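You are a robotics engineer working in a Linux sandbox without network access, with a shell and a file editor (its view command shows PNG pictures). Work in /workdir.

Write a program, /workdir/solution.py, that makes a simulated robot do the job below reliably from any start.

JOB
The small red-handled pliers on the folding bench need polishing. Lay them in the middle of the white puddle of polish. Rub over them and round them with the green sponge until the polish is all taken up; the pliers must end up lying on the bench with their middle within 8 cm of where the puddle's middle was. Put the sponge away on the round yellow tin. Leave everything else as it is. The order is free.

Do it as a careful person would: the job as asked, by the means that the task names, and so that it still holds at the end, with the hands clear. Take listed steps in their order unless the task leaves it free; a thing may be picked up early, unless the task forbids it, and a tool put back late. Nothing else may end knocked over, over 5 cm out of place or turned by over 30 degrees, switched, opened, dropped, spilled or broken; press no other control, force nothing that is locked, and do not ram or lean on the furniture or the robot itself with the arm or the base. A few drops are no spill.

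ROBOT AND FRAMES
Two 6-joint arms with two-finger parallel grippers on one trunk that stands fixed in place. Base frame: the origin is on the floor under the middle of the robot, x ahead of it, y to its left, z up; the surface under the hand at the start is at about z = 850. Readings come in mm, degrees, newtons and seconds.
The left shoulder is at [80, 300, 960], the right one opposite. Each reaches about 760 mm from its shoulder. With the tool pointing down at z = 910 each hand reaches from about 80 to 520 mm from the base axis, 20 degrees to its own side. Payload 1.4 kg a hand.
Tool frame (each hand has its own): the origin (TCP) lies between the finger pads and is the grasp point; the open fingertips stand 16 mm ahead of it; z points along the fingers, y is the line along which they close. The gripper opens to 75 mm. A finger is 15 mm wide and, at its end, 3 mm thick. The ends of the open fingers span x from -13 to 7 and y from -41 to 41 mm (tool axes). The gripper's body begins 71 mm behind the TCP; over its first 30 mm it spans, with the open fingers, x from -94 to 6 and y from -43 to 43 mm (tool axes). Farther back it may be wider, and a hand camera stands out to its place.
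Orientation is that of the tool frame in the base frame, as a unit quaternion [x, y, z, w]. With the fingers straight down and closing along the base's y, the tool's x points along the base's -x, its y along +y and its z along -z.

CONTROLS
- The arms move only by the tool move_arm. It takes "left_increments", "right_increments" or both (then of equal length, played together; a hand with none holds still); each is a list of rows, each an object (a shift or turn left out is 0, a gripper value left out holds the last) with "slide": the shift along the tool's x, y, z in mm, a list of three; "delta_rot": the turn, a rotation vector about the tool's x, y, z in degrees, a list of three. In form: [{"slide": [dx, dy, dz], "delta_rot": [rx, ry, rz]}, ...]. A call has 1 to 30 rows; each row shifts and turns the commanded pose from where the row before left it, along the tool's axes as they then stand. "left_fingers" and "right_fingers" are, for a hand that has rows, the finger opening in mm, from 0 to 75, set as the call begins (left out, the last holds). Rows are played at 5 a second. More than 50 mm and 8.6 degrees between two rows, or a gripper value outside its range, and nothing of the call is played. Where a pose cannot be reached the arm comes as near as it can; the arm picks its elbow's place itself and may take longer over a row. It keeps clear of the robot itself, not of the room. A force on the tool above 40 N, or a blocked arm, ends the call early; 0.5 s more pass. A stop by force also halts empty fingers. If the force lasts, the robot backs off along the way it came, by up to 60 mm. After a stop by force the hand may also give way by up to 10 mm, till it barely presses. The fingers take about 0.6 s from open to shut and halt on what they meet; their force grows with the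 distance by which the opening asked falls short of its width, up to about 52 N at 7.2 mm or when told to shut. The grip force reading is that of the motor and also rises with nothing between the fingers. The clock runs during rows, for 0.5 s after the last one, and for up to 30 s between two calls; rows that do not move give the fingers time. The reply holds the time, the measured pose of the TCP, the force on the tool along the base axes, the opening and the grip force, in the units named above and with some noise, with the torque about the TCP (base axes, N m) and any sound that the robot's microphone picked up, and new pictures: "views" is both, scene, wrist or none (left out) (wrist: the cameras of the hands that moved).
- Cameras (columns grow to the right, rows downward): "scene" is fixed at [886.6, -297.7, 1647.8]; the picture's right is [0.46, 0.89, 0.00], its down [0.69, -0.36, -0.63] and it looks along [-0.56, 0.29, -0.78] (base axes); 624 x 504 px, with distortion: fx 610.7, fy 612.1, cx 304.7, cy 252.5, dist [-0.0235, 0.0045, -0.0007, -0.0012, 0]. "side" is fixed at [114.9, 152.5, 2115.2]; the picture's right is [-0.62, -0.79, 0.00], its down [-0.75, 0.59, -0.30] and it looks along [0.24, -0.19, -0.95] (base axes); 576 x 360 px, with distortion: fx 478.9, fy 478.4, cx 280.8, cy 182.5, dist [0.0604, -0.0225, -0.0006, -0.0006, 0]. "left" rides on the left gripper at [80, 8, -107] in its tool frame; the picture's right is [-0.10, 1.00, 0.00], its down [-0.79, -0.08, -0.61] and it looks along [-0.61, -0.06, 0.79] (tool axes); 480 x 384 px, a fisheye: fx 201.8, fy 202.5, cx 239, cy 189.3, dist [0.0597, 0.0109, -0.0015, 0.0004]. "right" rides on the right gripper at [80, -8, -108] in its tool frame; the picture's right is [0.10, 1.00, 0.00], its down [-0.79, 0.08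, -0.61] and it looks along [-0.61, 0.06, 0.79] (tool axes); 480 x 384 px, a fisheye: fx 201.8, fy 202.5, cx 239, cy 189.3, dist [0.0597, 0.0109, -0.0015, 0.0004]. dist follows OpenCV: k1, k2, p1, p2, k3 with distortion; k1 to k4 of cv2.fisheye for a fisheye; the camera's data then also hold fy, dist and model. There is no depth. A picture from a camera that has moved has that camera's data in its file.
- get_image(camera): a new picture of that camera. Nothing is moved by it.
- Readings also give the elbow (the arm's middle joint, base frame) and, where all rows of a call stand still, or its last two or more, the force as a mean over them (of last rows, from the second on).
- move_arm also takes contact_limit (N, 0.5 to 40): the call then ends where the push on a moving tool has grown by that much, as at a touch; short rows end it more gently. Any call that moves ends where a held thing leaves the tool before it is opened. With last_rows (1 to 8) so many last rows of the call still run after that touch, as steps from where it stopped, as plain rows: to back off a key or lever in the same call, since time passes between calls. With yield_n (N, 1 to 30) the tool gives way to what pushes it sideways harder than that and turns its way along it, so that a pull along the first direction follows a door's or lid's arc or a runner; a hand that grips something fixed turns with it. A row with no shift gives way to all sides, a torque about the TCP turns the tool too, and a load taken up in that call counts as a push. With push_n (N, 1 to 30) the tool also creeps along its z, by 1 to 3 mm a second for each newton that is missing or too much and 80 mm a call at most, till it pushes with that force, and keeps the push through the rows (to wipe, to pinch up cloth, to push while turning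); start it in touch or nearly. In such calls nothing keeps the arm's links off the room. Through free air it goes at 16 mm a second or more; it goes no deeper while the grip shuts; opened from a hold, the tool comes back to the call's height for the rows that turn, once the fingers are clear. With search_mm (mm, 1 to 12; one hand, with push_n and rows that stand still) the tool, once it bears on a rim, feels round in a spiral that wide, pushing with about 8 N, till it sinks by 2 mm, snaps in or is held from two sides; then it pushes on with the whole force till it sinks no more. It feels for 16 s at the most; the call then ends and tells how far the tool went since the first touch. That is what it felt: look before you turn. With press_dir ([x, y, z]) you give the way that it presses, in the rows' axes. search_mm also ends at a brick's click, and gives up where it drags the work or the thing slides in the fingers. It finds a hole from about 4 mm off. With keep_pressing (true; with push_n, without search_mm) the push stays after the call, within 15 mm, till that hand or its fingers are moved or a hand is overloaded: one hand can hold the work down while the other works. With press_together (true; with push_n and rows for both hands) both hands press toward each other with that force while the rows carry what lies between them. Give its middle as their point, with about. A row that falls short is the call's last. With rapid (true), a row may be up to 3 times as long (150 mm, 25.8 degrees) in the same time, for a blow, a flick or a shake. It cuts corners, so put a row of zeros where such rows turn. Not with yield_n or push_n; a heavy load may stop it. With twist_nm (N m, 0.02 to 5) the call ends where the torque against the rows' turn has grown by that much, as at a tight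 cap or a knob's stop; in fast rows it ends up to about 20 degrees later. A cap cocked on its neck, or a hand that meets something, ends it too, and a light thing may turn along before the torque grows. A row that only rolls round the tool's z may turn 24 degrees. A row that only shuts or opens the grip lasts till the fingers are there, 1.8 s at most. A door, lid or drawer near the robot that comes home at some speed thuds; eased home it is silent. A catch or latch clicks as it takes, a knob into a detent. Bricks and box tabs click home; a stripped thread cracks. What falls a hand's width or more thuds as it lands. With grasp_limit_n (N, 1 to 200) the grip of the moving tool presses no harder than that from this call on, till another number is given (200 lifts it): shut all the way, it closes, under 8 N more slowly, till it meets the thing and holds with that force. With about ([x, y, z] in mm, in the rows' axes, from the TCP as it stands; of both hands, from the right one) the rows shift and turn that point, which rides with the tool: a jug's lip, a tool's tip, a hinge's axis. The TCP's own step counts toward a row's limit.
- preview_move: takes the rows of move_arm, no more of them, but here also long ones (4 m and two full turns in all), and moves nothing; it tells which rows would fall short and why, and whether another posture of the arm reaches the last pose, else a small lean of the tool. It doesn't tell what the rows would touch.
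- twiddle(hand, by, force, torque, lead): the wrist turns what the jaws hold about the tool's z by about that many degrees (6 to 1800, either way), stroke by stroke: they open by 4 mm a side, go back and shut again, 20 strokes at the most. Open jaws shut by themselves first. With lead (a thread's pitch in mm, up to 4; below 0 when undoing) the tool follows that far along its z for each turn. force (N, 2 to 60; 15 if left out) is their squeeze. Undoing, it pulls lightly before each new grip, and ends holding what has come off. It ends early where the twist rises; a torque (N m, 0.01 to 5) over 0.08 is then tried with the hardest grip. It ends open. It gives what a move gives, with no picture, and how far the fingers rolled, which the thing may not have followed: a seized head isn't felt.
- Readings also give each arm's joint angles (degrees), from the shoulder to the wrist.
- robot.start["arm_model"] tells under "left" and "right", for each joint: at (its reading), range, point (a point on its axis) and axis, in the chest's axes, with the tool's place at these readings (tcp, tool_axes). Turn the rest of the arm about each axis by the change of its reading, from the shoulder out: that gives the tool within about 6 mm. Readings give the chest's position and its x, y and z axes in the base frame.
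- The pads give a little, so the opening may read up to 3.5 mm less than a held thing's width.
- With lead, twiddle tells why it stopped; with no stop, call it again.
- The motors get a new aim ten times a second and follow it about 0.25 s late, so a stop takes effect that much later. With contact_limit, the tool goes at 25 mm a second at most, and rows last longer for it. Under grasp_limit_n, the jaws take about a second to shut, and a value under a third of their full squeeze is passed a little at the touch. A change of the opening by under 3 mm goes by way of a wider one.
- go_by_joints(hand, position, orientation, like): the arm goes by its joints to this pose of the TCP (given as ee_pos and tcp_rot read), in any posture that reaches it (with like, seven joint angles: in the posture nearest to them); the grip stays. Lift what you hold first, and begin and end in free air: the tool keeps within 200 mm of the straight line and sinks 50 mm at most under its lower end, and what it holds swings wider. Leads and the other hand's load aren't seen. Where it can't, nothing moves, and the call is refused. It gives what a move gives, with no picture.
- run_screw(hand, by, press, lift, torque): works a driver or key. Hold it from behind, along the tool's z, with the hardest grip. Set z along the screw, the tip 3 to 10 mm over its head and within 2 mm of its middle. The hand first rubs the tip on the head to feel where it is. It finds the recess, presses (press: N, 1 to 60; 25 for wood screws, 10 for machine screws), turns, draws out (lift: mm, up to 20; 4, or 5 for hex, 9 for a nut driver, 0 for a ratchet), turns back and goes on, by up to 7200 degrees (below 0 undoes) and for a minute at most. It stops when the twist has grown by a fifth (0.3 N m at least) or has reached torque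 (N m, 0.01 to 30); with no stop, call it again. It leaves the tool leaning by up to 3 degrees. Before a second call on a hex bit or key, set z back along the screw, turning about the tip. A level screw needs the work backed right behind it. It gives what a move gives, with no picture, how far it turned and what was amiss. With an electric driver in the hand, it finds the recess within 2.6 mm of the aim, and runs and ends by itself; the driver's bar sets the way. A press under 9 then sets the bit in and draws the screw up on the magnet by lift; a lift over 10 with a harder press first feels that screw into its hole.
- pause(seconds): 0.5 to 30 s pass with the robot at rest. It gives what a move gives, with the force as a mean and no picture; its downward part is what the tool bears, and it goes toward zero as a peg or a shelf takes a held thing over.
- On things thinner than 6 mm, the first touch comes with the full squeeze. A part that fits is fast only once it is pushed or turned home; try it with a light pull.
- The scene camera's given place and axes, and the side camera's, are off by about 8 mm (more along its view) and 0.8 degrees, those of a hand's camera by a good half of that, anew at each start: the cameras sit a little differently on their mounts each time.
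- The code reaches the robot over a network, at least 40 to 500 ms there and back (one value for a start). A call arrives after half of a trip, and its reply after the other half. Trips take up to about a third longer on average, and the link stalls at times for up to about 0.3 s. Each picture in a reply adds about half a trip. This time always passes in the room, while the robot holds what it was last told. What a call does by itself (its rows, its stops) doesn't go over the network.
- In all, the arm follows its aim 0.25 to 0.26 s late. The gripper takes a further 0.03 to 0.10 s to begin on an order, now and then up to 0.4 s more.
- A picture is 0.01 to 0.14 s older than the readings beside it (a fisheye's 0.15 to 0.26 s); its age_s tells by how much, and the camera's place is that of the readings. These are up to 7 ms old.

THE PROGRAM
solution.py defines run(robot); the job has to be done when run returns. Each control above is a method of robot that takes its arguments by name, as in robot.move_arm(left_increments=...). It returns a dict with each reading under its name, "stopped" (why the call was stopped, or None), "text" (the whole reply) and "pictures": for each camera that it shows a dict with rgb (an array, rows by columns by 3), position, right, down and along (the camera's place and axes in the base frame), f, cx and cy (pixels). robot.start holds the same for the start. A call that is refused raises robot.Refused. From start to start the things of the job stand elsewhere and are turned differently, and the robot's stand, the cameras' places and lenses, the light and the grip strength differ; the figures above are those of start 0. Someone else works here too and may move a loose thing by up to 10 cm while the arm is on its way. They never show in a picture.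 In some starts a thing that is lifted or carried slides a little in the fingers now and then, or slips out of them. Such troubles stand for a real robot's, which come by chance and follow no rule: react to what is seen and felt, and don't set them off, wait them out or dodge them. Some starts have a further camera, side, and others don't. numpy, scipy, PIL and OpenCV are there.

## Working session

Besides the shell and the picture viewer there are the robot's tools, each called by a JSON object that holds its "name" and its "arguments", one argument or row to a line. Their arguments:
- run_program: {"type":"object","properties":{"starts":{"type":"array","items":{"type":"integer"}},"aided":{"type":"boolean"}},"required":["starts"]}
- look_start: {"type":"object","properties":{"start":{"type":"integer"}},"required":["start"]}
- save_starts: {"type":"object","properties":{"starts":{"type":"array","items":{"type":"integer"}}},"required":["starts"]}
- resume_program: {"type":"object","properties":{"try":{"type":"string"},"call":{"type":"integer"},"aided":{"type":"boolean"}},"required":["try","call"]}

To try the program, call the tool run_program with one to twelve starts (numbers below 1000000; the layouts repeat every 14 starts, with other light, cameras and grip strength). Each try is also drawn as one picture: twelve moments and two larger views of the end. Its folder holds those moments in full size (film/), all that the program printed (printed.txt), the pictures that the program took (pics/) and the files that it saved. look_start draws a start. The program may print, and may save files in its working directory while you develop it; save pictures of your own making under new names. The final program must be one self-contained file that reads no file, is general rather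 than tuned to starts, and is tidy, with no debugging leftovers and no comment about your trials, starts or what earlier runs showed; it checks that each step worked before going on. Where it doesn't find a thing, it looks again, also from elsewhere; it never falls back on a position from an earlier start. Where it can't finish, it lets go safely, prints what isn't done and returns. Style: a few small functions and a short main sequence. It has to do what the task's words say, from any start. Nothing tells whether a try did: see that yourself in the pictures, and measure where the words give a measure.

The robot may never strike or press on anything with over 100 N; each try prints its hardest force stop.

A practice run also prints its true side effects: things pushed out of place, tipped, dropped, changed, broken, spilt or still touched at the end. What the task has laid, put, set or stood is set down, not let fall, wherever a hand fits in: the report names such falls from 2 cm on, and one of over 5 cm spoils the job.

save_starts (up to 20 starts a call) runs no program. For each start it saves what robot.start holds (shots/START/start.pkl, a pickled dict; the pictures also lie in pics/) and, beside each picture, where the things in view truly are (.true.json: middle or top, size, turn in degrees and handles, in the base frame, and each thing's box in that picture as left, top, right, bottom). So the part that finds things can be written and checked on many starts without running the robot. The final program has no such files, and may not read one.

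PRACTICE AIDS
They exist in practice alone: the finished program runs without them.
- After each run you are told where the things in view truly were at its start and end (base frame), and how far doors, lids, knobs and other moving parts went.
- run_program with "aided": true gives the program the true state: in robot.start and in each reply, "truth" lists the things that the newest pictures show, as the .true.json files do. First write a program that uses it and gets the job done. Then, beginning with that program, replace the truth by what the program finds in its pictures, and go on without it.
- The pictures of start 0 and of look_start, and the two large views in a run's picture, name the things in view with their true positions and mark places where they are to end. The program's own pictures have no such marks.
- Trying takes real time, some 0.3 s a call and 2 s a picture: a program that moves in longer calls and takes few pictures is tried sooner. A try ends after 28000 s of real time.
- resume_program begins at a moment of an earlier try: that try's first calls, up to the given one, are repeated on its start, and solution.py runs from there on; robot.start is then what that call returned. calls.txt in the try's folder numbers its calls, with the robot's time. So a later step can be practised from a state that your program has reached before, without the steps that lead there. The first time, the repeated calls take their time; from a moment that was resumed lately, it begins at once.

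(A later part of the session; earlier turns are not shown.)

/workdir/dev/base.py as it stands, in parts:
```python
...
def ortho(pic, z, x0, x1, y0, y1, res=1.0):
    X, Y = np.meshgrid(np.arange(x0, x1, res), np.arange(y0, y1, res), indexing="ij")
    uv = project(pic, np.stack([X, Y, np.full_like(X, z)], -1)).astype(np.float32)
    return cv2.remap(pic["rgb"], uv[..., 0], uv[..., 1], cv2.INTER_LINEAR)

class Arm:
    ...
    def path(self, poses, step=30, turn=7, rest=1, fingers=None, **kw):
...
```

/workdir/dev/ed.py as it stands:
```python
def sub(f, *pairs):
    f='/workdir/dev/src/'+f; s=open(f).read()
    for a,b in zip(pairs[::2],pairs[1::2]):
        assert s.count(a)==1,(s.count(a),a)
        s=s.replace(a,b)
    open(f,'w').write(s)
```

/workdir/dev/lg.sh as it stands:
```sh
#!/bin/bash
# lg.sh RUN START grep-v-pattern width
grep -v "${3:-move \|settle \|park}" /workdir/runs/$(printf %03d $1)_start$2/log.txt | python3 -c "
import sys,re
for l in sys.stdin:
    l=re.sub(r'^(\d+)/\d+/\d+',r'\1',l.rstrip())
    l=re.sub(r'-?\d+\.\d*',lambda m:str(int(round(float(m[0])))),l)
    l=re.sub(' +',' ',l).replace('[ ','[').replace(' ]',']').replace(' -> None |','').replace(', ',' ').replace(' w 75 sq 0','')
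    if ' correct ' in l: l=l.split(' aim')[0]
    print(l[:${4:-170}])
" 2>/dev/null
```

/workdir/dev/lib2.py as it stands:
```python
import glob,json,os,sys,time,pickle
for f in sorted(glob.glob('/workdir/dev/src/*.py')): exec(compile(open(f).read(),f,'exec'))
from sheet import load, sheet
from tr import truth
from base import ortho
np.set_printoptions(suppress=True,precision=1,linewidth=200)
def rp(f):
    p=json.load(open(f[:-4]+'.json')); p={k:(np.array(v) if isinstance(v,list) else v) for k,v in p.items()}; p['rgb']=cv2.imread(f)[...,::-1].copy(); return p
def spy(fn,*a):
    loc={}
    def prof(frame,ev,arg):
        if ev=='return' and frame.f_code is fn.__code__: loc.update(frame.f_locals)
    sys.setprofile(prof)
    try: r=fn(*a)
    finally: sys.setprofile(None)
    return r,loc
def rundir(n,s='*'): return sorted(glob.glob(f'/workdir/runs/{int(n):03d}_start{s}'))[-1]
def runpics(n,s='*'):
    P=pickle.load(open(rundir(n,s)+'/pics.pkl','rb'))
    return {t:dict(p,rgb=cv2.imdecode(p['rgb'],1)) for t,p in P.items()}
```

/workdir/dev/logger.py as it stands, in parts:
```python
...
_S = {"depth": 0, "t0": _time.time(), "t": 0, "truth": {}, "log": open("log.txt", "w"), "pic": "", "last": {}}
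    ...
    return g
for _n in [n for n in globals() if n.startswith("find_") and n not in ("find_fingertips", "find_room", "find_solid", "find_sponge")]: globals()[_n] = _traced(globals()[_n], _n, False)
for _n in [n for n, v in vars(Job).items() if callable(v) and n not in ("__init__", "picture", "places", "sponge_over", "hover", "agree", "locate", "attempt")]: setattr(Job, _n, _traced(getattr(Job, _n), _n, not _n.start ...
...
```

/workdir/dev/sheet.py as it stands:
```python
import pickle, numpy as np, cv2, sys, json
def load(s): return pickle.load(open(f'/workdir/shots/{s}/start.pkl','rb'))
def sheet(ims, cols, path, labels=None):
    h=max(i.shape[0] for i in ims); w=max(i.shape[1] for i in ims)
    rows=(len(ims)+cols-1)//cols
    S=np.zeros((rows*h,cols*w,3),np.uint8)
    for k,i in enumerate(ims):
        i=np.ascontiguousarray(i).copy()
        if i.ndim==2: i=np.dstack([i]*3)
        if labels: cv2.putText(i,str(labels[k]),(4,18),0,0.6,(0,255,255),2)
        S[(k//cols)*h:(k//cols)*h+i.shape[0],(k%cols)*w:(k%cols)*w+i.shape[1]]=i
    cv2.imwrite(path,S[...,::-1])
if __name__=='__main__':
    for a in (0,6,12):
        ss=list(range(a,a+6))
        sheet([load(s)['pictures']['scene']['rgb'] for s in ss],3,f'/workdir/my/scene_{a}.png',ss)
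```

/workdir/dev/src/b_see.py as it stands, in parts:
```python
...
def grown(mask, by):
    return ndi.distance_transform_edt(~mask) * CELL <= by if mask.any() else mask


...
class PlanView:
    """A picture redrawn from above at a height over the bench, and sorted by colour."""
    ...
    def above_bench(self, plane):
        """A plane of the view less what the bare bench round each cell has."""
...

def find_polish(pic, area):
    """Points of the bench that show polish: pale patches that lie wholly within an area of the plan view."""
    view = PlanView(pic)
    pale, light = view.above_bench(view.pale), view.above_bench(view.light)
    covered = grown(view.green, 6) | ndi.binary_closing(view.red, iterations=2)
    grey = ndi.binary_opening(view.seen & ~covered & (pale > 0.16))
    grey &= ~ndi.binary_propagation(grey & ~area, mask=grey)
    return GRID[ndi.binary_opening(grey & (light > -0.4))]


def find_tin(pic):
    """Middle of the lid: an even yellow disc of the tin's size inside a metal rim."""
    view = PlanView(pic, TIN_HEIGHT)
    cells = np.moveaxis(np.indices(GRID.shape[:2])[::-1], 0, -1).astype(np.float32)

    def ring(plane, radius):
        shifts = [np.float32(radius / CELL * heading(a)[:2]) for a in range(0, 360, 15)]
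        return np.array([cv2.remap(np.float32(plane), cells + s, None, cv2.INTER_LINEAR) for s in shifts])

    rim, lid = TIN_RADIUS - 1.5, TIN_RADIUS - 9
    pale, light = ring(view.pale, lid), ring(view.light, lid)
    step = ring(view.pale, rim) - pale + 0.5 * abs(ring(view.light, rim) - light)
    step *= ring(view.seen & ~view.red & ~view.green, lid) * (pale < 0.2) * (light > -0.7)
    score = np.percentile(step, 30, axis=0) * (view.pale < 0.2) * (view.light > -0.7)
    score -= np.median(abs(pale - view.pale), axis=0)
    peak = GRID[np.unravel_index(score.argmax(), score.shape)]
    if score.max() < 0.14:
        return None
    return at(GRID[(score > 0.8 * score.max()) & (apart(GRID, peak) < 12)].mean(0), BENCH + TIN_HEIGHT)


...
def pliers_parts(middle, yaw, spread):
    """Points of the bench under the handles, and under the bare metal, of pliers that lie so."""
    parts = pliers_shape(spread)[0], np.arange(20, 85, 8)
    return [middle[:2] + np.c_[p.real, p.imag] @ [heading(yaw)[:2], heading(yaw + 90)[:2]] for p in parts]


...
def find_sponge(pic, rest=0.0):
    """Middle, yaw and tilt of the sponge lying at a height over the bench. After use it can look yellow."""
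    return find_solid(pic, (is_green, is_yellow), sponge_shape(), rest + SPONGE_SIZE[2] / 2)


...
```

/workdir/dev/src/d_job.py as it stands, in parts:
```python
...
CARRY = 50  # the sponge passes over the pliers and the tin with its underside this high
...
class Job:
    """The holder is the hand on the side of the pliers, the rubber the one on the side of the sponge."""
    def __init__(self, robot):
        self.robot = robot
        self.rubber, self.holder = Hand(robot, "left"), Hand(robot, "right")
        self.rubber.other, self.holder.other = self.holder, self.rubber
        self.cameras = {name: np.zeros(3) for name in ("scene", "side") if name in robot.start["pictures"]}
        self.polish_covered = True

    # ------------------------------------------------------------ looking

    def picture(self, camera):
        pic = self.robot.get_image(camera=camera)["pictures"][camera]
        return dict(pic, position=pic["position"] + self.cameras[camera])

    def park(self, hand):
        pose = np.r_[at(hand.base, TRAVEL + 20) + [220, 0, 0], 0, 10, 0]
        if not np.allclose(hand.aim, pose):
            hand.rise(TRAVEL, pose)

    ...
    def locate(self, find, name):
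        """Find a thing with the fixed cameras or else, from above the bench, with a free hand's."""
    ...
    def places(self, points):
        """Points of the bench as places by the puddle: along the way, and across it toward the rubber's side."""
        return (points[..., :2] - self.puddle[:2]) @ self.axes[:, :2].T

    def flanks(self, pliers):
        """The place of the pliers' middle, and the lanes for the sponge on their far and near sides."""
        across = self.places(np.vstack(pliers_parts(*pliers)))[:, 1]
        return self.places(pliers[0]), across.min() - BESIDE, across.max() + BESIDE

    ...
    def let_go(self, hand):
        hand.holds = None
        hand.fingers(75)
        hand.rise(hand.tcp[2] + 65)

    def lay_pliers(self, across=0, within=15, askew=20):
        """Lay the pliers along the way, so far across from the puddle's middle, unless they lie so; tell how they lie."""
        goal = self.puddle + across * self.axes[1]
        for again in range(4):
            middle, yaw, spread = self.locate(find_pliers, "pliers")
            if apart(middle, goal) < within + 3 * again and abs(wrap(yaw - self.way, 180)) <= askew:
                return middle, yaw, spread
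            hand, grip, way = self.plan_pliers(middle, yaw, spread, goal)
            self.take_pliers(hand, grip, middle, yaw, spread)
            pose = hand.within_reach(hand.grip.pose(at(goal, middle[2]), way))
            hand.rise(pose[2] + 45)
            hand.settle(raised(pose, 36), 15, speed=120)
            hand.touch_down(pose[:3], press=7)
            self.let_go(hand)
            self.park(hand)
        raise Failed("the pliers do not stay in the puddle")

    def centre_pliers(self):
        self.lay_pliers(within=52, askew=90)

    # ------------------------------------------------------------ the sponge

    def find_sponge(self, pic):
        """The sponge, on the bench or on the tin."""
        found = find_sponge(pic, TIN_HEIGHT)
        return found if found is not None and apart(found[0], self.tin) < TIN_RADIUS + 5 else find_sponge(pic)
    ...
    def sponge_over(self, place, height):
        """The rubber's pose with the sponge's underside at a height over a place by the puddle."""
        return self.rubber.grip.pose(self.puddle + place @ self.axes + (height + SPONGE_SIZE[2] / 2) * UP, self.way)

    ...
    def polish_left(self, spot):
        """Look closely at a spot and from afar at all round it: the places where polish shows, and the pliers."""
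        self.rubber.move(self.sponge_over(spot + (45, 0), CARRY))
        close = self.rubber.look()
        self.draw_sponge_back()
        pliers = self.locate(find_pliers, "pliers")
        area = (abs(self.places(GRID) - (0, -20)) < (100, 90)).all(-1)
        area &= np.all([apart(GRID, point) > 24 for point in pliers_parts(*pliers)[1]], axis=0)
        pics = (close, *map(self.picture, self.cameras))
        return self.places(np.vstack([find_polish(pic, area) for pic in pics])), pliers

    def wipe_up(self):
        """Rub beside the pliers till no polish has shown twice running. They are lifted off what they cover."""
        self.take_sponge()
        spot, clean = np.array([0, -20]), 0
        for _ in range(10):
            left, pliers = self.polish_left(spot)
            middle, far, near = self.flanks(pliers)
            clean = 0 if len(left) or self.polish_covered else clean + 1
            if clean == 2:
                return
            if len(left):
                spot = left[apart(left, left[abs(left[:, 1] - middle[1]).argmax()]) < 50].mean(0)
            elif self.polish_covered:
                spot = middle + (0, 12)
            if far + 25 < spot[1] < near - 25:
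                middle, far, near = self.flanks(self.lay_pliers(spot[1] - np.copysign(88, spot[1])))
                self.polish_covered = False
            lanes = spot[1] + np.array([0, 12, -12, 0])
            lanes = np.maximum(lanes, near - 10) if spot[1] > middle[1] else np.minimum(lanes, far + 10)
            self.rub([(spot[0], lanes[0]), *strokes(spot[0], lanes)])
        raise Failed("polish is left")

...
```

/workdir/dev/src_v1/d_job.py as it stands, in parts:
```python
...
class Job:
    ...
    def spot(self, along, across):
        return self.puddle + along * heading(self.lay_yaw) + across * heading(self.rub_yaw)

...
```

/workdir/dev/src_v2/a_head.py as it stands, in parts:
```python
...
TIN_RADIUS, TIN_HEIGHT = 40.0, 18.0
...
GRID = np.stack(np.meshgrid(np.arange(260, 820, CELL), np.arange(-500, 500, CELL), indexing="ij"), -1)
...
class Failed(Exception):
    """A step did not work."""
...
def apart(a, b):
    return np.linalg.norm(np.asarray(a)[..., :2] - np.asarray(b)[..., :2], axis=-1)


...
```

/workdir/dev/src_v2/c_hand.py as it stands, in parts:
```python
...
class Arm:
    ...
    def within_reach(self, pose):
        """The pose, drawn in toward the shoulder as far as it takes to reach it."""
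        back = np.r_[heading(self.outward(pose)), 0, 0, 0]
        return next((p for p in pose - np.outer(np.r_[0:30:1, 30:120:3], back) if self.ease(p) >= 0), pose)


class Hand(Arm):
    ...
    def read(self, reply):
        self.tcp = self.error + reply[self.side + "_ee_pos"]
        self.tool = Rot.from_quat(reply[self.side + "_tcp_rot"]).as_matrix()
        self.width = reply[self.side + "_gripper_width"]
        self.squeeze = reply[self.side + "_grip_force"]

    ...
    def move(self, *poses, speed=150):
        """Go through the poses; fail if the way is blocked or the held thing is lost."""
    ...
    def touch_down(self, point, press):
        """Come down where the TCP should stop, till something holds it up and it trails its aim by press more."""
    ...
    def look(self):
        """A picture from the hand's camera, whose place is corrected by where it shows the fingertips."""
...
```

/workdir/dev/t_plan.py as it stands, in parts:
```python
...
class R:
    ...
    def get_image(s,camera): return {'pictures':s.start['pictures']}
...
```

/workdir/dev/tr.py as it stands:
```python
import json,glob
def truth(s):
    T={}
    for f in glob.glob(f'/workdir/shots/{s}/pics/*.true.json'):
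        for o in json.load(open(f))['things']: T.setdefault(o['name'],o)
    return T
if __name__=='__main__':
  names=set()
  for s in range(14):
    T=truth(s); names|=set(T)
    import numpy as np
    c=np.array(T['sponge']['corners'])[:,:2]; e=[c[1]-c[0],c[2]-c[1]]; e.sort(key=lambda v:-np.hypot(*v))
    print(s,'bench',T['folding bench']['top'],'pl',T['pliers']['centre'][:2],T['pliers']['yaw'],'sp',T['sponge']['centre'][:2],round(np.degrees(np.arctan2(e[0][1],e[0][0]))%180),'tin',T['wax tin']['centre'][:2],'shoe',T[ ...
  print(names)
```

View /workdir/my/a.png

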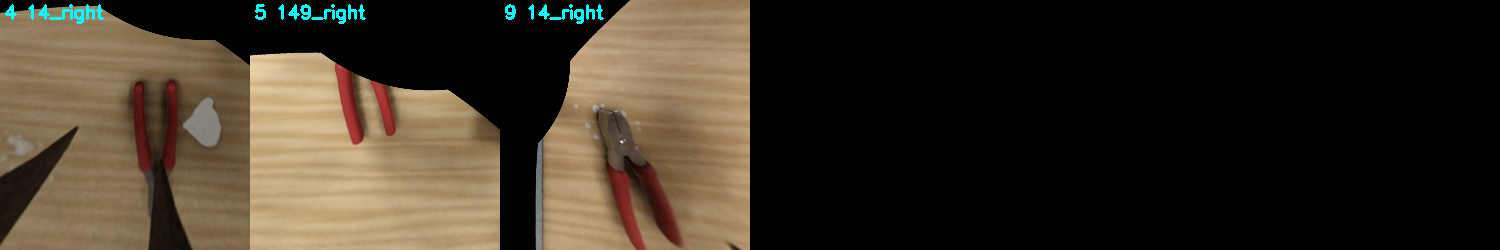

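```bash
cd /workdir/dev; cat > t_pol.py <<'EOF'
from lib2 import *
import re
num=lambda s:np.array(re.findall(r'-?\d+\.?\d*',s),float)
ims=[];lab=[]; n=sys.argv[1]
for a in sys.argv[2:]:
    s,k=a.split(':'); P=runpics(n,s)
    for l in open(rundir(n,s)+'/log.txt'):
        if m:=re.search(r'find_pliers <\d+_s\w+> -> \((.*)',l): v=num(m[1]); pl=(v[:3],v[3],v[4])
        if m:=re.search(r'find_puddle <\d+_s\w+> -> \[(.*)',l): pu=num(m[1])
        if f'find_polish <{k}>' in l: break
    area=(apart(GRID,pu)<115)&np.all([apart(GRID,q)>24 for q in pliers_parts(*pl)[1]],axis=0)
    g=find_polish(P[k],area); r=0.7
    im=ortho(P[k],850,pu[0]-130,pu[0]+130,pu[1]-130,pu[1]+130,r).copy()
    for G,c in ((g,(0,0,255)),(GRID[area&~ndi.binary_erosion(area)],(255,0,255))):
        for q in G: im[int((q[0]-pu[0]+130)/r),int((q[1]-pu[1]+130)/r)]=c
    ims.append(im); lab.append(a)
sheet(ims,4,'/workdir/my/a.png',lab)
EOF
python3 t_pol.py 17 4:101_left 4:72_scene 5:103_left 12:107_left 0:107_left 13:98_left 3:101_left 13:67_scene
```

```text
(no output)
```

View /workdir/my/a.png

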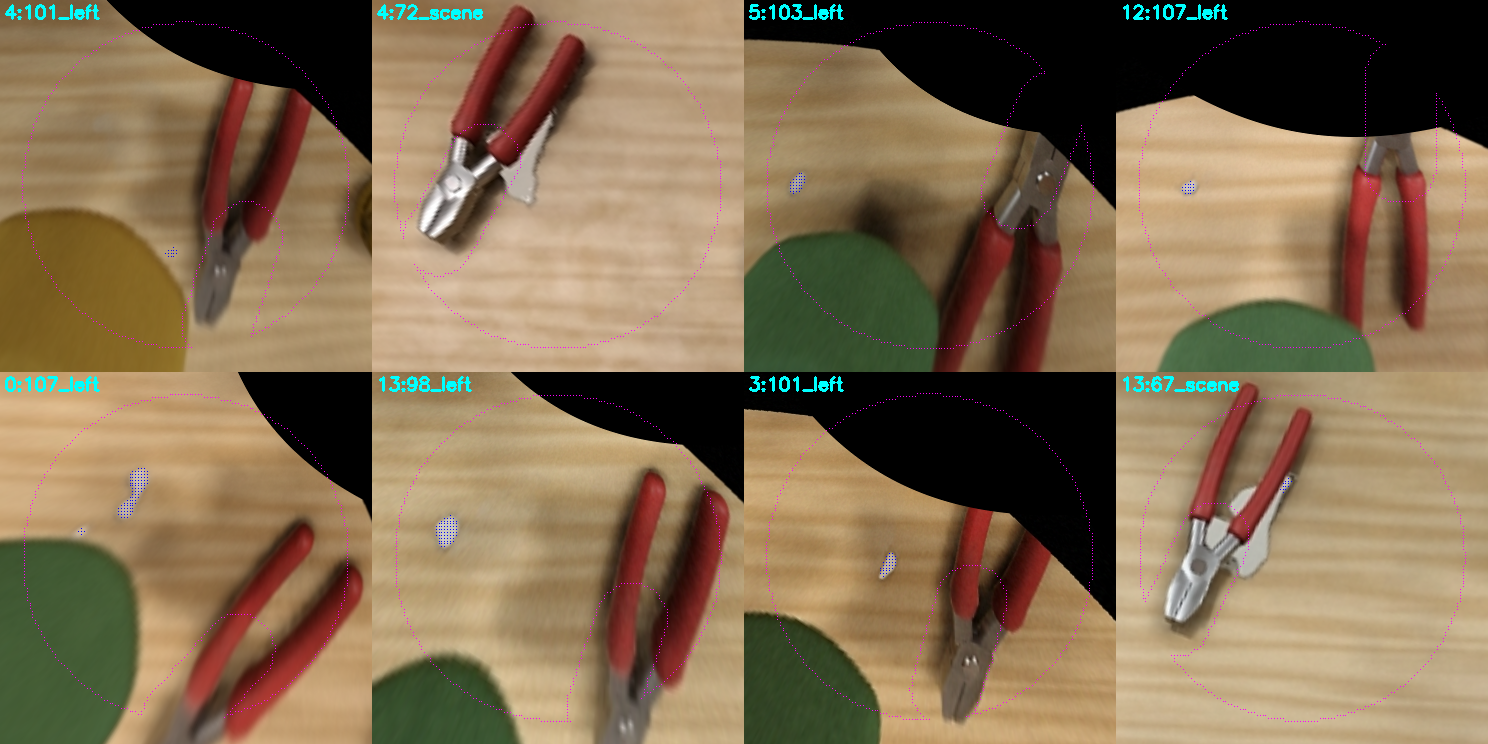

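```bash
cd /workdir/dev; ./lg.sh 17 9 "settle \|park\|correct\|sponge\|tin\|look" 190 | awk '$1>=17 && $1<=72' | cut -c1-190
```

```text
17 move right aim [651 -188 965 18 45 0] lag [-1 -3 4] F [-8 -1 -4]
18 move right aim [651 -188 935 18 45 0] lag [-1 -4 -4] F [6 1 2]
19 find_pliers <19_right> ([627 -195 858],-162,0) -> ([627 -193 859],-161,0)
20 move right aim [651 -187 907 19 45 0] lag [0 -3 5] F [2 1 2]
21 find_pliers <21_right> ([627 -195 858],-161,0) -> ([628 -196 856],-161,0)
22 move right aim [651 -187 892 19 45 0] lag [0 -2 8] F [1 0 2]
23 move right aim [651 -186 886 19 45 0] lag [1 -3 10] F [0 0 2]
24 move right aim [650 -185 867 19 45 0] lag [2 -3 9] F [0 0 1]
25 move right aim [649 -184 846 19 45 0] lag [3 -4 18] F [3 -2 7]
25 touch_down right [651 -187 865] aim [649 -184 846 19 45 0] lag [3 -4 18] F [3 -2 7]
27 TRUE pliers [617 -172 858] [-158 1]
27 fingers right 0 aim [649 -184 846 19 45 0] lag [3 -1 18] w 54 sq 36 F [-1 -1 3]
28 TRUE pliers [609 -173 887] [-158 5]
28 move right aim [652 -185 909 19 45 0] lag [-7 -2 -16] w 54 sq 36 F [-12 -2 -4]
29 !! text (call 29): stopped in row 12 (right hand): the held thing left the tool; the commanded pose is now the measured one
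29 TRUE pliers [562 -63 858] [-163 1]
29 !! move: the pliers slipped out of the right hand
29 stand_back
29 retire left
30 move left aim [280 300 985 0 10 0] lag [1 0 0] F [3 -1 2]
30 retire right
30 let_go right
31 fingers right 75 aim [562 12 904 5 46 0] lag [0 -2 -3] w 74 sq 0 F [-1 1 -1]
32 move right aim [562 10 966 5 46 0] lag [0 -2 8] w 74 sq 0 F [-7 -5 -2]
33 move right aim [284 -319 985 0 10 0] lag [5 -2 -1] w 74 sq 0 F [2 1 1]
33 lay_pliers
34 find_pliers <34_scene> -> ([571 -87 858],-165,0)
34 plan_pliers [571 -87 858] -165 0 [527 23 850] -> (right,(25,7,180,45,0),184)
34 take_pliers right (25,7,180,45,0) [571 -87 858] -165 0
35 move right aim [596 -81 965 15 45 0] lag [0 -4 8] w 74 sq 0 F [-6 -4 -3]
36 move right aim [596 -81 935 15 45 0] lag [0 -4 9] w 74 sq 0 F [-2 -1 1]
37 find_pliers <37_right> ([571 -87 858],-165,0) -> ([569 -83 859],-164,0)
38 move right aim [595 -80 907 16 45 0] lag [3 -4 13] w 74 sq 0 F [1 0 3]
39 move right aim [593 -76 896 16 45 0] lag [2 -4 12] w 74 sq 0 F [-2 -1 1]
40 find_pliers <40_right> ([571 -87 858],-164,0) -> ([572 -87 856],-164,0)
41 move right aim [596 -80 892 16 45 0] lag [1 -1 12] w 74 sq 0 F [0 -1 2]
42 move right aim [594 -79 882 16 45 0] lag [2 -2 12] w 74 sq 0 F [0 -1 1]
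43 move right aim [593 -78 865 16 45 0] lag [2 -2 12] w 74 sq 0 F [0 0 3]
44 move right aim [593 -78 843 16 45 0] lag [4 -2 22] w 74 sq 0 F [0 0 5]
44 touch_down right [596 -80 865] aim [593 -78 843 16 45 0] lag [4 -2 22] w 74 sq 0 F [0 0 5]
46 TRUE pliers [561 -62 858] [-161 1]
46 fingers right 0 aim [593 -78 843 16 45 0] lag [5 -1 22] w 54 sq 37 F [-2 -2 4]
47 !! text (call 47): stopped in row 6 (right hand): the held thing left the tool; the commanded pose is now the measured one
47 TRUE pliers [553 -66 858] [-161 1]
47 !! move: the pliers slipped out of the right hand
47 stand_back
47 retire left
48 move left aim [280 300 985 0 10 0] lag [1 0 -1] F [0 -1 1]
48 retire right
48 let_go right
49 fingers right 75 aim [597 -82 901 16 44 0] lag [0 0 0] F [0 0 0]
50 move right aim [597 -82 966 16 44 0] lag [-3 -1 -11] F [-1 -1 -3]
51 move right aim [286 -323 985 0 10 0] lag [4 0 0] F [3 1 1]
51 lay_pliers
52 find_pliers <52_scene> -> ([563 -89 858],-162,0)
52 plan_pliers [563 -89 858] -162 0 [527 23 850] -> (right,(25,7,180,45,0),184)
52 take_pliers right (25,7,180,45,0) [563 -89 858] -162 0
53 move right aim [587 -82 965 18 45 0] lag [-2 -4 4] F [-6 -3 -3]
54 move right aim [587 -82 935 18 45 0] lag [0 -3 10] F [0 0 2]
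55 find_pliers <55_right> ([563 -89 858],-162,0) -> ([563 -88 859],-161,0)
56 move right aim [586 -81 907 19 45 0] lag [1 -2 10] F [1 0 1]
57 find_pliers <57_right> ([563 -89 858],-161,0) -> ([562 -91 858],-161,0)
58 move right aim [586 -81 892 19 45 0] lag [1 -2 8] F [-1 0 2]
59 move right aim [586 -80 886 19 45 0] lag [2 -2 10] F [0 -1 2]
60 move right aim [584 -79 867 19 45 0] lag [2 -2 9] F [1 0 2]
61 move right aim [584 -79 846 19 45 0] lag [3 -2 18] F [1 0 7]
61 touch_down right [586 -81 865] aim [584 -79 846 19 45 0] lag [3 -2 18] F [1 0 7]
63 TRUE pliers [552 -64 858] [-158 1]
63 fingers right 0 aim [584 -79 846 19 45 0] lag [4 0 18] w 54 sq 34 F [-1 -1 4]
64 TRUE pliers [542 -70 878] [-158 6]
64 move right aim [588 -79 909 19 45 0] lag [-8 -6 -26] w 54 sq 34 F [0 -1 -4]
65 TRUE pliers [509 43 885] [-174 2]
65 move right aim [552 24 900 4 45 0] lag [-6 -3 -7] w 54 sq 31 F [-6 -7 -3]
66 TRUE pliers [511 45 867] [-174 2]
66 move right aim [558 28 883 4 45 0] lag [-8 -5 -9] w 54 sq 32 F [-6 -6 -2]
67 TRUE pliers [523 53 859] [-175 3]
67 move right aim [560 29 854 4 45 0] lag [0 1 13] w 54 sq 31 F [-1 1 4]
67 touch_down right [552 24 864] aim [560 29 854 4 45 0] lag [0 1 13] w 54 sq 31 F [-1 1 4]
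68 let_go right
69 TRUE pliers [523 54 858] [-175 1]
69 fingers right 75 aim [560 29 854 4 45 0] lag [0 1 14] F [1 1 0]
70 move right aim [561 30 933 4 45 0] lag [1 0 6] F [-7 -6 -2]
72 move right aim [287 -322 985 0 10 0] lag [2 0 0] F [2 0 1]
```

```bash
cd /workdir/dev; cat > /tmp/e.py <<'EOF'
from ed import sub
s=open('/workdir/dev/src/b_see.py').read()
old=s[s.index('def find_polish'):s.index('def find_tin(')]
sub('b_see.py',old,'''def find_polish(pic, area, metal):
    """Points of the bench that show polish: pale patches wholly within an area, away from the pliers' metal."""
    view = PlanView(pic)
    grey = view.seen & (np.minimum(view.pale, view.above_bench(view.pale)) > 0.16)
    grey &= ~grown(view.green, 6) & ~ndi.binary_closing(view.red, iterations=2)
    if pic["model"] != "fisheye":  # a hand's camera may show the metal off its place, so there it must be cut out whole
        grey &= ~metal
    grey = ndi.binary_opening(grey)
    grey &= ~ndi.binary_propagation(grey & (metal | ~area), mask=grey)
    return GRID[ndi.binary_opening(grey & (view.above_bench(view.light) > -0.4))]


''')
sub('d_job.py','''        area &= np.all([apart(GRID, point) > 24 for point in pliers_parts(*pliers)[1]], axis=0)
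''','''        metal = np.any([apart(GRID, point) < 28 for point in pliers_parts(*pliers)[1]], axis=0)
''','find_polish(pic, area)','find_polish(pic, area, metal)',
'''                middle, far, near = self.flanks(self.lay_pliers(spot[1] - np.copysign(88, spot[1])))
''','''                self.polish_covered = True
                middle, far, near = self.flanks(self.lay_pliers(spot[1] - np.copysign(76, spot[1])))
''',
'for _ in range(10):','for _ in range(8):',
'tries=4','tries=7',
'''        self.let_go(hand)
        self.park(hand)
        if apart(self.locate(self.find_sponge, "sponge")[0], self.tin) > 24:
            raise Failed("the sponge does not lie on the middle of the tin")
''','''        self.let_go(hand)
        self.check_sponge(find_sponge(hand.look(), TIN_HEIGHT))

    def check_sponge(self, closely):
        """The sponge has to lie level, and over the middle of the tin wherever that is now."""
        self.park(self.rubber)
        uncovered = (find_tin(self.picture(camera)) for camera in self.cameras)
        self.tin = next((tin for tin in uncovered if tin is not None and apart(tin, self.tin) < 150), self.tin)
        tipped = closely is not None and closely[2][2, 2] < np.cos(np.radians(10))
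        if tipped or apart(self.locate(self.find_sponge, "sponge")[0], self.tin) > 24:
            raise Failed("the sponge does not lie on the middle of the tin")
''')
EOF
PYTHONPATH=. python3 /tmp/e.py
sed -i 's/"find_solid", "find_sponge")/"find_solid")/' logger.py
sed -i 's/area=(apart(GRID,pu)<115)&np.all(\[apart(GRID,q)>24 for q in pliers_parts(\*pl)\[1\]\],axis=0)/A=apart(GRID,pu)<115; M=np.any([apart(GRID,q)<28 for q in pliers_parts(*pl)[1]],axis=0); area=A\&~M/; s/find_polish(P\[k\],area)/find_polish(P[k],A,M)/' t_pol.py
cat > t_pol2.py <<'EOF'
from lib2 import *
import re
num=lambda s:np.array(re.findall(r'-?\d+\.?\d*',s),float)
for d in [d for n in sys.argv[1:] for d in sorted(glob.glob(f'/workdir/runs/{int(n):03d}_start*'))]:
    s=int(d.split('start')[1]); n=d.split('/')[-1][:3]; P=runpics(n,s); out=[]; pus=[]
    for l in open(d+'/log.txt'):
        if m:=re.search(r'find_pliers <\d+_s\w+> -> \((.*)',l): v=num(m[1]); pl=(v[:3],v[3],v[4])
        if m:=re.search(r'find_puddle <\d+_s\w+> -> \[(.*)',l): pu=num(m[1]); pus.append(pu)
        if m:=re.search(r'find_polish <(.*?)>',l):
            A=apart(GRID,pu)<110; M=np.any([apart(GRID,q)<28 for q in pliers_parts(*pl)[1]],axis=0)
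            p=P[m[1]]
            if 'side' in m[1]: p=dict(p,position=p['position']+pus[0]-pus[1])
            out.append(f'{m[1]}:{len(find_polish(p,A,M))}')
    print(s,*out)
EOF
python3 t_pol2.py 17
cat > x_over.py <<'EOF'

_rub = Job.rub
def _rub2(self, path, height=0.0, press=13):
    if not height: return _rub(self, path, height, press)
    hand = self.rubber
    poses = np.array([self.sponge_over(place, height) for place in path])
    hand.move(self.sponge_over(path[0], CARRY))
    hand.touch_down(hand.within_reach(poses[0])[:3], press)
    poses[:, 2] = hand.aim[2]
    for p in poses:
        hand.move(p, speed=60)
        T = {o["name"]: np.array(o["centre"]) for o in _S["last"].get("truth", []) if "centre" in o}
        if "sponge" not in T or "pliers" not in T:
            for c in ("scene", "side", "left"): T.update({o["name"]: np.array(o["centre"]) for o in self.robot.get_image(camera=c)["truth"] if "centre" in o})
        print("OVER aim", self.places(p), "tcp", self.places(hand.tcp), "lagz %.0f" % (hand.tcp[2] - hand.aim[2]), *[(k, self.places(T[k]), T[k][2]) for k in ("sponge", "pliers") if k in T], file=_S["log"], flush=True)
    raise SystemExit
Job.rub = _rub2
_run3 = run
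def run(robot):
    try: _run3(robot)
    except SystemExit: pass
EOF
./mk.sh x_over.py
```

```text
0 72_left:0 75_scene:311 76_side:306 107_left:98 110_scene:49 111_side:54 121_left:0 124_scene:0 125_side:0 135_left:0 138_scene:0 139_side:0
12 72_left:0 75_scene:13 76_side:22 107_left:18 110_scene:0 111_side:8 121_left:0 124_scene:0 125_side:0 135_left:0 138_scene:0 139_side:0
13 64_left:5 67_scene:130 68_side:138 98_left:69 101_scene:47 102_side:52 110_left:0 113_scene:0 114_side:0 122_left:0 125_scene:0 126_side:0
3 67_left:27 70_scene:89 71_side:88 101_left:32 104_scene:20 105_side:20 114_left:0 117_scene:0 118_side:0 127_left:0 130_scene:0 131_side:0
4 69_left:0 72_scene:130 73_side:115 101_left:0 104_scene:0 105_side:0 134_left:0 137_scene:0 138_side:0 148_left:0 151_scene:0 152_side:0
5 67_left:0 70_scene:5 71_side:27 103_left:31 106_scene:8 107_side:8 117_left:0 120_scene:0 121_side:0 130_left:0 133_scene:0 134_side:0
9 110_left:81 113_scene:31 114_side:90 134_left:0 137_scene:65 138_side:84 168_left:0 171_scene:0 172_side:0 180_left:0 183_scene:0 184_side:0
```

{"name": "run_program", "arguments": {
  "starts": [14,15,17,21],
  "aided": true
}}

```text
start 14: the program ran to its end; ended at 119 s after 66 calls; force stops 0; side effects: wax sponge is still touched; picture: runs/018_start14/film.png
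truly, at the start (base frame, mm): pliers middle [454.0, -261.0, 858.0], turned 3.0 degrees; folding bench top [738.0, -400.0, 850.0], turned -90.0 degrees; sponge middle [462.0, 93.0, 866.0]; wax tin middle [687.0, 18.0, 859.0], turned 64.0 degrees; shoe middle [558.0, 281.0, 887.0], turned -90.0 degrees; shoe middle [558.0, 399.0, 887.0], turned -90.0 degrees; shoe dryer dial middle [788.0, 155.0, 914.0], turned to 0.0 degrees (shut 0.0, open 90.0)
truly, at the end (base frame, mm): pliers middle [571.0, -168.0, 858.0], turned -42.0 degrees; folding bench top [738.0, -400.0, 850.0], turned -90.0 degrees; sponge middle [574.0, -147.0, 882.0]; wax tin middle [687.0, 18.0, 859.0], turned 64.0 degrees; shoe dryer dial middle [788.0, 155.0, 914.0], turned to 0.0 degrees (shut 0.0, open 90.0); rolled socks middle [900.0, -300.0, 880.0], turned 0.0 degrees; shoe middle [558.0, 281.0, 887.0], turned -90.0 degrees
truly, parts that move: shoe dryer dial turns from 0 (shut) to 90 (open) degrees: 0 at the start, 0 to 0 on the way, 0 at the end

start 15: the program ran to its end; ended at 98 s after 62 calls; force stops 0; side effects: wax sponge is still touched; picture: runs/018_start15/film.png
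truly, at the start (base frame, mm): pliers middle [404.0, -184.0, 858.0], turned -166.0 degrees; folding bench top [688.0, -250.0, 850.0], turned -90.0 degrees; sponge middle [474.0, 156.0, 866.0]; wax tin middle [594.0, 300.0, 859.0], turned 160.0 degrees; shoe middle [508.0, 431.0, 887.0], turned -90.0 degrees; shoe middle [508.0, 549.0, 887.0], turned -90.0 degrees; shoe dryer dial middle [738.0, 305.0, 914.0], turned to 0.0 degrees (shut 0.0, open 90.0); ironing pad middle [578.0, -650.0, 854.0], turned -90.0 degrees; tea towel middle [578.0, -653.0, 859.0], its own corners [[429.0, -456.0, 859.0], [429.0, -818.0, 862.0], [709.0, -837.0, 860.0], [708.0, -476.0, 865.0]], 100% lying open
truly, at the end (base frame, mm): pliers middle [541.0, 4.0, 858.0], turned -179.0 degrees; folding bench top [688.0, -250.0, 850.0], turned -90.0 degrees; sponge middle [539.0, -12.0, 880.0]; wax tin middle [594.0, 300.0, 859.0], turned 160.0 degrees; rolled socks middle [850.0, -150.0, 880.0], turned 0.0 degrees; shoe dryer dial middle [738.0, 305.0, 914.0], turned to 0.0 degrees (shut 0.0, open 90.0); shoe middle [508.0, 431.0, 887.0], turned -90.0 degrees
truly, parts that move: shoe dryer dial turns from 0 (shut) to 90 (open) degrees: 0 at the start, 0 to 0 on the way, 0 at the end

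start 17: the program ran to its end; ended at 104 s after 63 calls; force stops 0; side effects: wax sponge is still touched; picture: runs/018_start17/film.png
truly, at the start (base frame, mm): pliers middle [428.0, -176.0, 858.0], turned -18.0 degrees; folding bench top [688.0, -300.0, 850.0], turned -90.0 degrees; sponge middle [433.0, 175.0, 866.0]; wax tin middle [613.0, 130.0, 859.0], turned 59.0 degrees; shoe middle [508.0, 381.0, 887.0], turned -90.0 degrees; shoe middle [508.0, 499.0, 887.0], turned -90.0 degrees; shoe dryer dial middle [738.0, 255.0, 914.0], turned to 0.0 degrees (shut 0.0, open 90.0); ironing pad middle [578.0, -700.0, 854.0], turned -90.0 degrees; tea towel middle [578.0, -703.0, 859.0], its own corners [[429.0, -506.0, 859.0], [429.0, -868.0, 862.0], [709.0, -887.0, 860.0], [708.0, -526.0, 865.0]], 100% lying open
truly, at the end (base frame, mm): pliers middle [532.0, -72.0, 858.0], turned -17.0 degrees; folding bench top [688.0, -300.0, 850.0], turned -90.0 degrees; sponge middle [532.0, -68.0, 882.0]; wax tin middle [613.0, 130.0, 859.0], turned 59.0 degrees; rolled socks middle [850.0, -200.0, 880.0], turned 0.0 degrees; shoe dryer dial middle [738.0, 255.0, 914.0], turned to 0.0 degrees (shut 0.0, open 90.0); shoe middle [508.0, 381.0, 887.0], turned -90.0 degrees
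truly, parts that move: shoe dryer dial turns from 0 (shut) to 90 (open) degrees: 0 at the start, 0 to 0 on the way, 0 at the end

start 21: the program ran to its end; ended at 93 s after 62 calls; force stops 0; side effects: wax sponge is still touched; picture: runs/018_start21/film.png
truly, at the start (base frame, mm): pliers middle [433.0, -94.0, 858.0], turned 2.0 degrees; folding bench top [688.0, -250.0, 850.0], turned -90.0 degrees; sponge middle [483.0, 139.0, 866.0]; wax tin middle [684.0, 131.0, 859.0], turned 46.0 degrees; shoe middle [508.0, 431.0, 887.0], turned -90.0 degrees; shoe middle [508.0, 549.0, 887.0], turned -90.0 degrees; shoe dryer dial middle [738.0, 305.0, 914.0], turned to 0.0 degrees (shut 0.0, open 90.0); ironing pad middle [578.0, -650.0, 854.0], turned -90.0 degrees; tea towel middle [578.0, -653.0, 859.0], its own corners [[429.0, -456.0, 859.0], [429.0, -818.0, 862.0], [709.0, -837.0, 860.0], [708.0, -476.0, 865.0]], 100% lying open
truly, at the end (base frame, mm): pliers middle [534.0, -25.0, 858.0], turned -8.0 degrees; folding bench top [688.0, -250.0, 850.0], turned -90.0 degrees; sponge middle [534.0, -10.0, 882.0]; wax tin middle [684.0, 131.0, 859.0], turned 46.0 degrees; rolled socks middle [850.0, -150.0, 880.0], turned 0.0 degrees; shoe dryer dial middle [738.0, 305.0, 914.0], turned to 0.0 degrees (shut 0.0, open 90.0); shoe middle [508.0, 431.0, 887.0], turned -90.0 degrees
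truly, parts that move: shoe dryer dial turns from 0 (shut) to 90 (open) degrees: 0 at the start, 0 to 0 on the way, 0 at the end
```

```bash
cd /workdir/runs; for d in 018_start*; do echo $d; grep OVER $d/log.txt | sed 's/array//g; s/np.float64//g; s/np.int64//g; s/[(),]//g; s/  */ /g; s/\.[0-9]*//g'; done
```

```text
018_start14
OVER aim [-16 1] tcp [-23 1] lagz 13 'sponge' [-8 -3] 882 'pliers' [ 3 -20] 858
OVER aim [1 1] tcp [-23 1] lagz 13 'sponge' [-7 -3] 882 'pliers' [ 3 -20] 858
OVER aim [-34 1] tcp [-25 0] lagz 12 'sponge' [-8 -3 ] 882 'pliers' [ 3 -20] 858
OVER aim [1 1] tcp [-22 1] lagz 13 'sponge' [-7 -3] 882 'pliers' [ 4 -21 ] 858
OVER aim [-34 1] tcp [-25 0] lagz 12 'sponge' [-8 -3 ] 882 'pliers' [ 4 -21 ] 858
OVER aim [1 1] tcp [-23 1] lagz 14 'sponge' [-7 -3] 882 'pliers' [ 4 -21 ] 858
OVER aim [-34 1] tcp [-24 1] lagz 12 'sponge' [-8 -3 ] 882 'pliers' [ 4 -21 ] 858
OVER aim [1 1] tcp [-22 1] lagz 13 'sponge' [-7 -3] 882 'pliers' [ 4 -21 ] 858
OVER aim [-16 1] tcp [-22 1] lagz 14 'sponge' [-6 -2] 882 'pliers' [ 5 -20] 858
018_start15
OVER aim [1 8] tcp [7 4] lagz 15 'sponge' [-10 -1] 880 'pliers' [-9 12] 858
OVER aim [19 8] tcp [19 3] lagz 16 'sponge' [ 1 -1] 881 'pliers' [ 2 10] 858
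OVER aim [-17 8] tcp [-4 2] lagz 16 'sponge' [-19 0] 880 'pliers' [-16 12] 858
OVER aim [19 8] tcp [20 2] lagz 16 'sponge' [ 2 -3] 881 'pliers' [ 3 10] 858
OVER aim [-17 8] tcp [-2 3] lagz 16 'sponge' [-17 1] 880 'pliers' [-14 13] 858
OVER aim [19 8] tcp [22 3 ] lagz 16 'sponge' [ 4 -3] 881 'pliers' [ 3 11] 858
OVER aim [-17 8] tcp [-2 4] lagz 16 'sponge' [-17 1] 880 'pliers' [-14 15] 858
OVER aim [19 8] tcp [20 3] lagz 16 'sponge' [ 2 -2] 881 'pliers' [ 1 13] 858
OVER aim [1 8] tcp [14 2] lagz 16 'sponge' [-0 -1 ] 880 'pliers' [-0 15] 858
018_start17
OVER aim [-6 5] tcp [-4 4] lagz 8 'sponge' [ 6 16] 882 'pliers' [ 5 13] 858
OVER aim [11 5] tcp [12 3] lagz 9 'sponge' [23 14] 882 'pliers' [22 11] 858
OVER aim [-24 5] tcp [-14 6] lagz 8 'sponge' [-2 21 ] 882 'pliers' [ 0 17] 858
OVER aim [11 5] tcp [11 3] lagz 9 'sponge' [22 15] 882 'pliers' [20 12] 858
OVER aim [-24 5] tcp [-14 5] lagz 8 'sponge' [-1 20] 882 'pliers' [-0 16] 858
OVER aim [11 5] tcp [12 3] lagz 8 'sponge' [22 15] 882 'pliers' [22 11] 858
OVER aim [-24 5] tcp [-13 5] lagz 8 'sponge' [-0 20] 882 'pliers' [ 1 17] 858
OVER aim [11 5] tcp [12 3 ] lagz 8 'sponge' [23 14] 882 'pliers' [22 10] 858
OVER aim [-6 5] tcp [6 2] lagz 8 'sponge' [19 15] 882 'pliers' [20 12] 858
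018_start21
OVER aim [-1 -2] tcp [ 0 -5] lagz 10 'sponge' [10 15] 883 'pliers' [11 0] 858
OVER aim [16 -2] tcp [16 -6] lagz 9 'sponge' [26 13] 882 'pliers' [25 -3] 858
OVER aim [-19 -2] tcp [-8 -4] lagz 9 'sponge' [ 4 16] 882 'pliers' [7 0] 858
OVER aim [16 -2] tcp [16 -7 ] lagz 9 'sponge' [26 12] 882 'pliers' [25 -3] 858
OVER aim [-19 -2] tcp [-7 -5] lagz 9 'sponge' [ 5 16] 882 'pliers' [8 1 ] 858
OVER aim [16 -2] tcp [16 -6] lagz 8 'sponge' [26 12] 882 'pliers' [25 -3] 858
OVER aim [-19 -2] tcp [-8 -6] lagz 9 'sponge' [ 3 15] 882 'pliers' [7 0] 858
OVER aim [16 -2] tcp [16 -7] lagz 8 'sponge' [26 12] 882 'pliers' [25 -3] 858
OVER aim [-1 -2] tcp [ 9 -7] lagz 9 'sponge' [21 13] 882 'pliers' [23 -1] 858
```

```bash
cd /workdir/dev; sed -n '/def plan_pliers/,/def put_sponge_away/p' src_v1/d_job.py | grep -v "^$" | sed -n '1,200p' | awk '/def (plan_sponge|take_sponge|take_pliers|find_sponge)/{skip=1} /def (let_go|lay|rub|sponge_|draw|wipe|polish|steady|hold)/{skip=0} !skip'; for d in /workdir/runs/0{08,09,10,11,12}_*; do echo $d; cat $d/printed.txt | head -4 | cut -c1-200; grep "!! text" $d/log.txt | grep -v "left the tool" | head -3 | cut -c1-260; done
```

```text
    def plan_pliers(self, middle, yaw, spread):
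        """A grip on the pliers and where to lay them: in the puddle, or first where they can be taken better."""
        hand = self.holder
        goals = [(0, at(self.puddle, middle[2]), self.lay_yaw)]
        for swing, out, turn in product((-15, 0, 15), (390, 430), (-85, -70, 70, 85)):
            way = hand.outward(middle) + swing
            spot = at(hand.base + out * heading(way), middle[2])
            body = spot + np.outer((-85, -40, 0, 40, 85), heading(way + turn))
            gap = min(sample(self.room, body).min(), body[:, 0].min() - self.edge, apart(body, self.puddle).min() - 50)
            goals.append((15 + 0.2 * max(0, 45 - gap) + 0.01 * apart(spot, middle), spot, way + turn))
        back = max(10 - spread, -20)  # spread handles are taken nearer the hinge
        grips = [Grip(back, 7, *angles) for angles in product((0, 180), (30, 20, 40, 10, 0), (0, 4, -4, 8, -8))]
        def cost(plan):
            grip, (extra, spot, spot_yaw) = plan
            ease = min(hand.ease(grip.pose(middle, yaw)), hand.ease(raised(grip.pose(spot, spot_yaw), 20)))
            return extra + 2 * abs(grip.lean) - min(ease, 15) - 10 * min(ease, 0)
        grip, (_, spot, spot_yaw) = min(product(grips, goals), key=cost)
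        return grip, spot, spot_yaw
    def let_go(self, hand):
        hand.holds = None
        hand.fingers(75)
        hand.rise(hand.tcp[2] + 65)
    def lay_pliers(self):
        """Lay the pliers in the middle of the puddle, unless they lie there, and tell how they lie."""
        hand = self.holder
        found = self.locate(find_pliers, "pliers")
        for _ in range(5):
            middle, yaw, spread = found
            if apart(middle, self.puddle) < 22 and abs(wrap(yaw - self.lay_yaw)) < 15 and spread < 5:
                self.park(hand)
                return middle, yaw
            grip, spot, spot_yaw = self.plan_pliers(*found)
            self.take_pliers(grip, middle, yaw)
            self.carry_pliers(spot, spot_yaw)
            self.let_go(hand)
            if (found := find_pliers(hand.look())) is None:
                break
        raise Failed("the pliers do not lie in the puddle")
    # ------------------------------------------------------------ the sponge
    def sponge_over(self, place, height):
        """The rubbing hand's pose with the sponge's underside at a height over a place by the puddle."""
        return self.rubber.grip.pose(at(self.spot(*place), BENCH + height + SPONGE_SIZE[2] / 2), self.rub_yaw)
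    def draw_sponge_back(self):
        pose = self.sponge_over(SPONGE_WAITS, CARRY)
        self.rubber.rise(pose[2] + 8, pose)
    def rub(self, path, height=0.0):
        """Press the sponge down at the first place of a path, draw it along the path and lift it."""
        hand = self.rubber
        hand.move(self.sponge_over(path[0], CARRY))
        hand.move(*(self.sponge_over(place, height - 18) for place in path),
                  self.sponge_over(path[-1], CARRY + 8), speed=60)
    # ------------------------------------------------------------ the steps
    def take_both(self):
        if not self.rubber.holds:
            self.take_sponge()
        if not self.holder.holds:
            self.take_pliers(STEADYING, *self.lay_pliers())
    def rub_pliers(self):
        self.take_both()
        self.rub([(30, 0), (72, 0)] * 2 + [(45, 0)], PLIERS_HEIGHT)
        for across in (78, -78):
            self.rub([(55, across), (15, across), (55, across)])
    def polish_left(self):
        hand = self.rubber
        hand.move(self.sponge_over((0, 45), CARRY + 6))
        along, across = ((GRID - self.puddle[:2]) @ heading(yaw)[:2] for yaw in (self.lay_yaw, self.rub_yaw))
        cells = find_polish(hand.look(), (np.hypot(along, across) < 95) & (across < 65))
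        return (cells - self.puddle[:2]) @ np.c_[heading(self.lay_yaw), heading(self.rub_yaw)][:2]
    def wipe_up(self):
        """Lay the pliers aside and wipe where they lay until no polish shows."""
        self.take_both()
        self.draw_sponge_back()
        self.carry_pliers(self.spot(*PLIERS_WAIT), self.lay_yaw)
        self.polish_left()
        middle = np.zeros(2)
        for round_ in range(6):
            self.rub(WIPE + middle)
            left = self.polish_left()
            if len(left):
                middle = np.clip(left.mean(0), (-25, -50), (25, 8))
            elif round_:
                break
        self.draw_sponge_back()
        for camera in self.cameras:
            self.picture(camera)
        self.carry_pliers(self.puddle, self.lay_yaw)
        self.rub([(30, 0), (72, 0), (30, 0)], PLIERS_HEIGHT)
        self.stand_back()
    def put_sponge_away(self):
/workdir/runs/008_start3
Traceback (most recent call last):
/workdir/runs/009_start3
/workdir/runs/010_start0
Trouble: the left hand was stopped in row 6 (left hand): the force on the tool passed its limit at 40 N (the readings are from after the stop) (hand on the other arm); the commanded pose is now the me
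58/81/152     !! text (call 58): stops so far: 1, the hardest at 40 N
58/81/152     !! text (call 58): stopped in row 6 (left hand): the force on the tool passed its limit at 40 N (the readings are from after the stop) (hand on the other arm); the commanded pose is now the measured one
59/83/158     !! text (call 59): stops so far: 1, the hardest at 40 N
/workdir/runs/010_start1
Trouble: the pliers are not where they were seen.
Trouble: the right hand was stopped in row 2 (right hand): the force on the tool passed its limit at 40 N (the readings are from after the stop); the commanded pose is now the measured one.
Trouble: the sponge cannot be seen.
Trouble: the sponge cannot be seen.
194/357/811     !! text (call 194): stops so far: 1, the hardest at 40 N
194/357/811     !! text (call 194): stopped in row 2 (right hand): the force on the tool passed its limit at 40 N (the readings are from after the stop); the commanded pose is now the measured one
195/361/815       !! text (call 195): stops so far: 1, the hardest at 40 N
/workdir/runs/010_start6
Trouble: the left hand was stopped in row 3 (left hand): the force on the tool passed its limit at 40 N (the readings are from after the stop); the commanded pose is now the measured one.
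Trouble: the left hand was stopped in row 6 (left hand): the force on the tool passed its limit at 40 N (the readings are from after the stop) (hand on the other arm); the commanded pose is now the me
Trouble: the pliers slipped out of the right hand.
81/120/226     !! text (call 81): stops so far: 1, the hardest at 40 N
81/120/226     !! text (call 81): stopped in row 3 (left hand): the force on the tool passed its limit at 40 N (the readings are from after the stop); the commanded pose is now the measured one
82/122/232     !! text (call 82): stops so far: 1, the hardest at 40 N
/workdir/runs/010_start7
/workdir/runs/011_start1
Traceback (most recent call last):
/workdir/runs/012_start1
time_s: 207.3
left_ee_pos: [604.4, 15.2, 890.1]
left_tcp_rot: [0.26, 0.916, -0.044, 0.301]
left_contact_force: [-7.1, 6.8, 6.2]grep: /workdir/runs/011_start1/log.txt: No such file or directory
grep: /workdir/runs/012_start1/log.txt: No such file or directory
```

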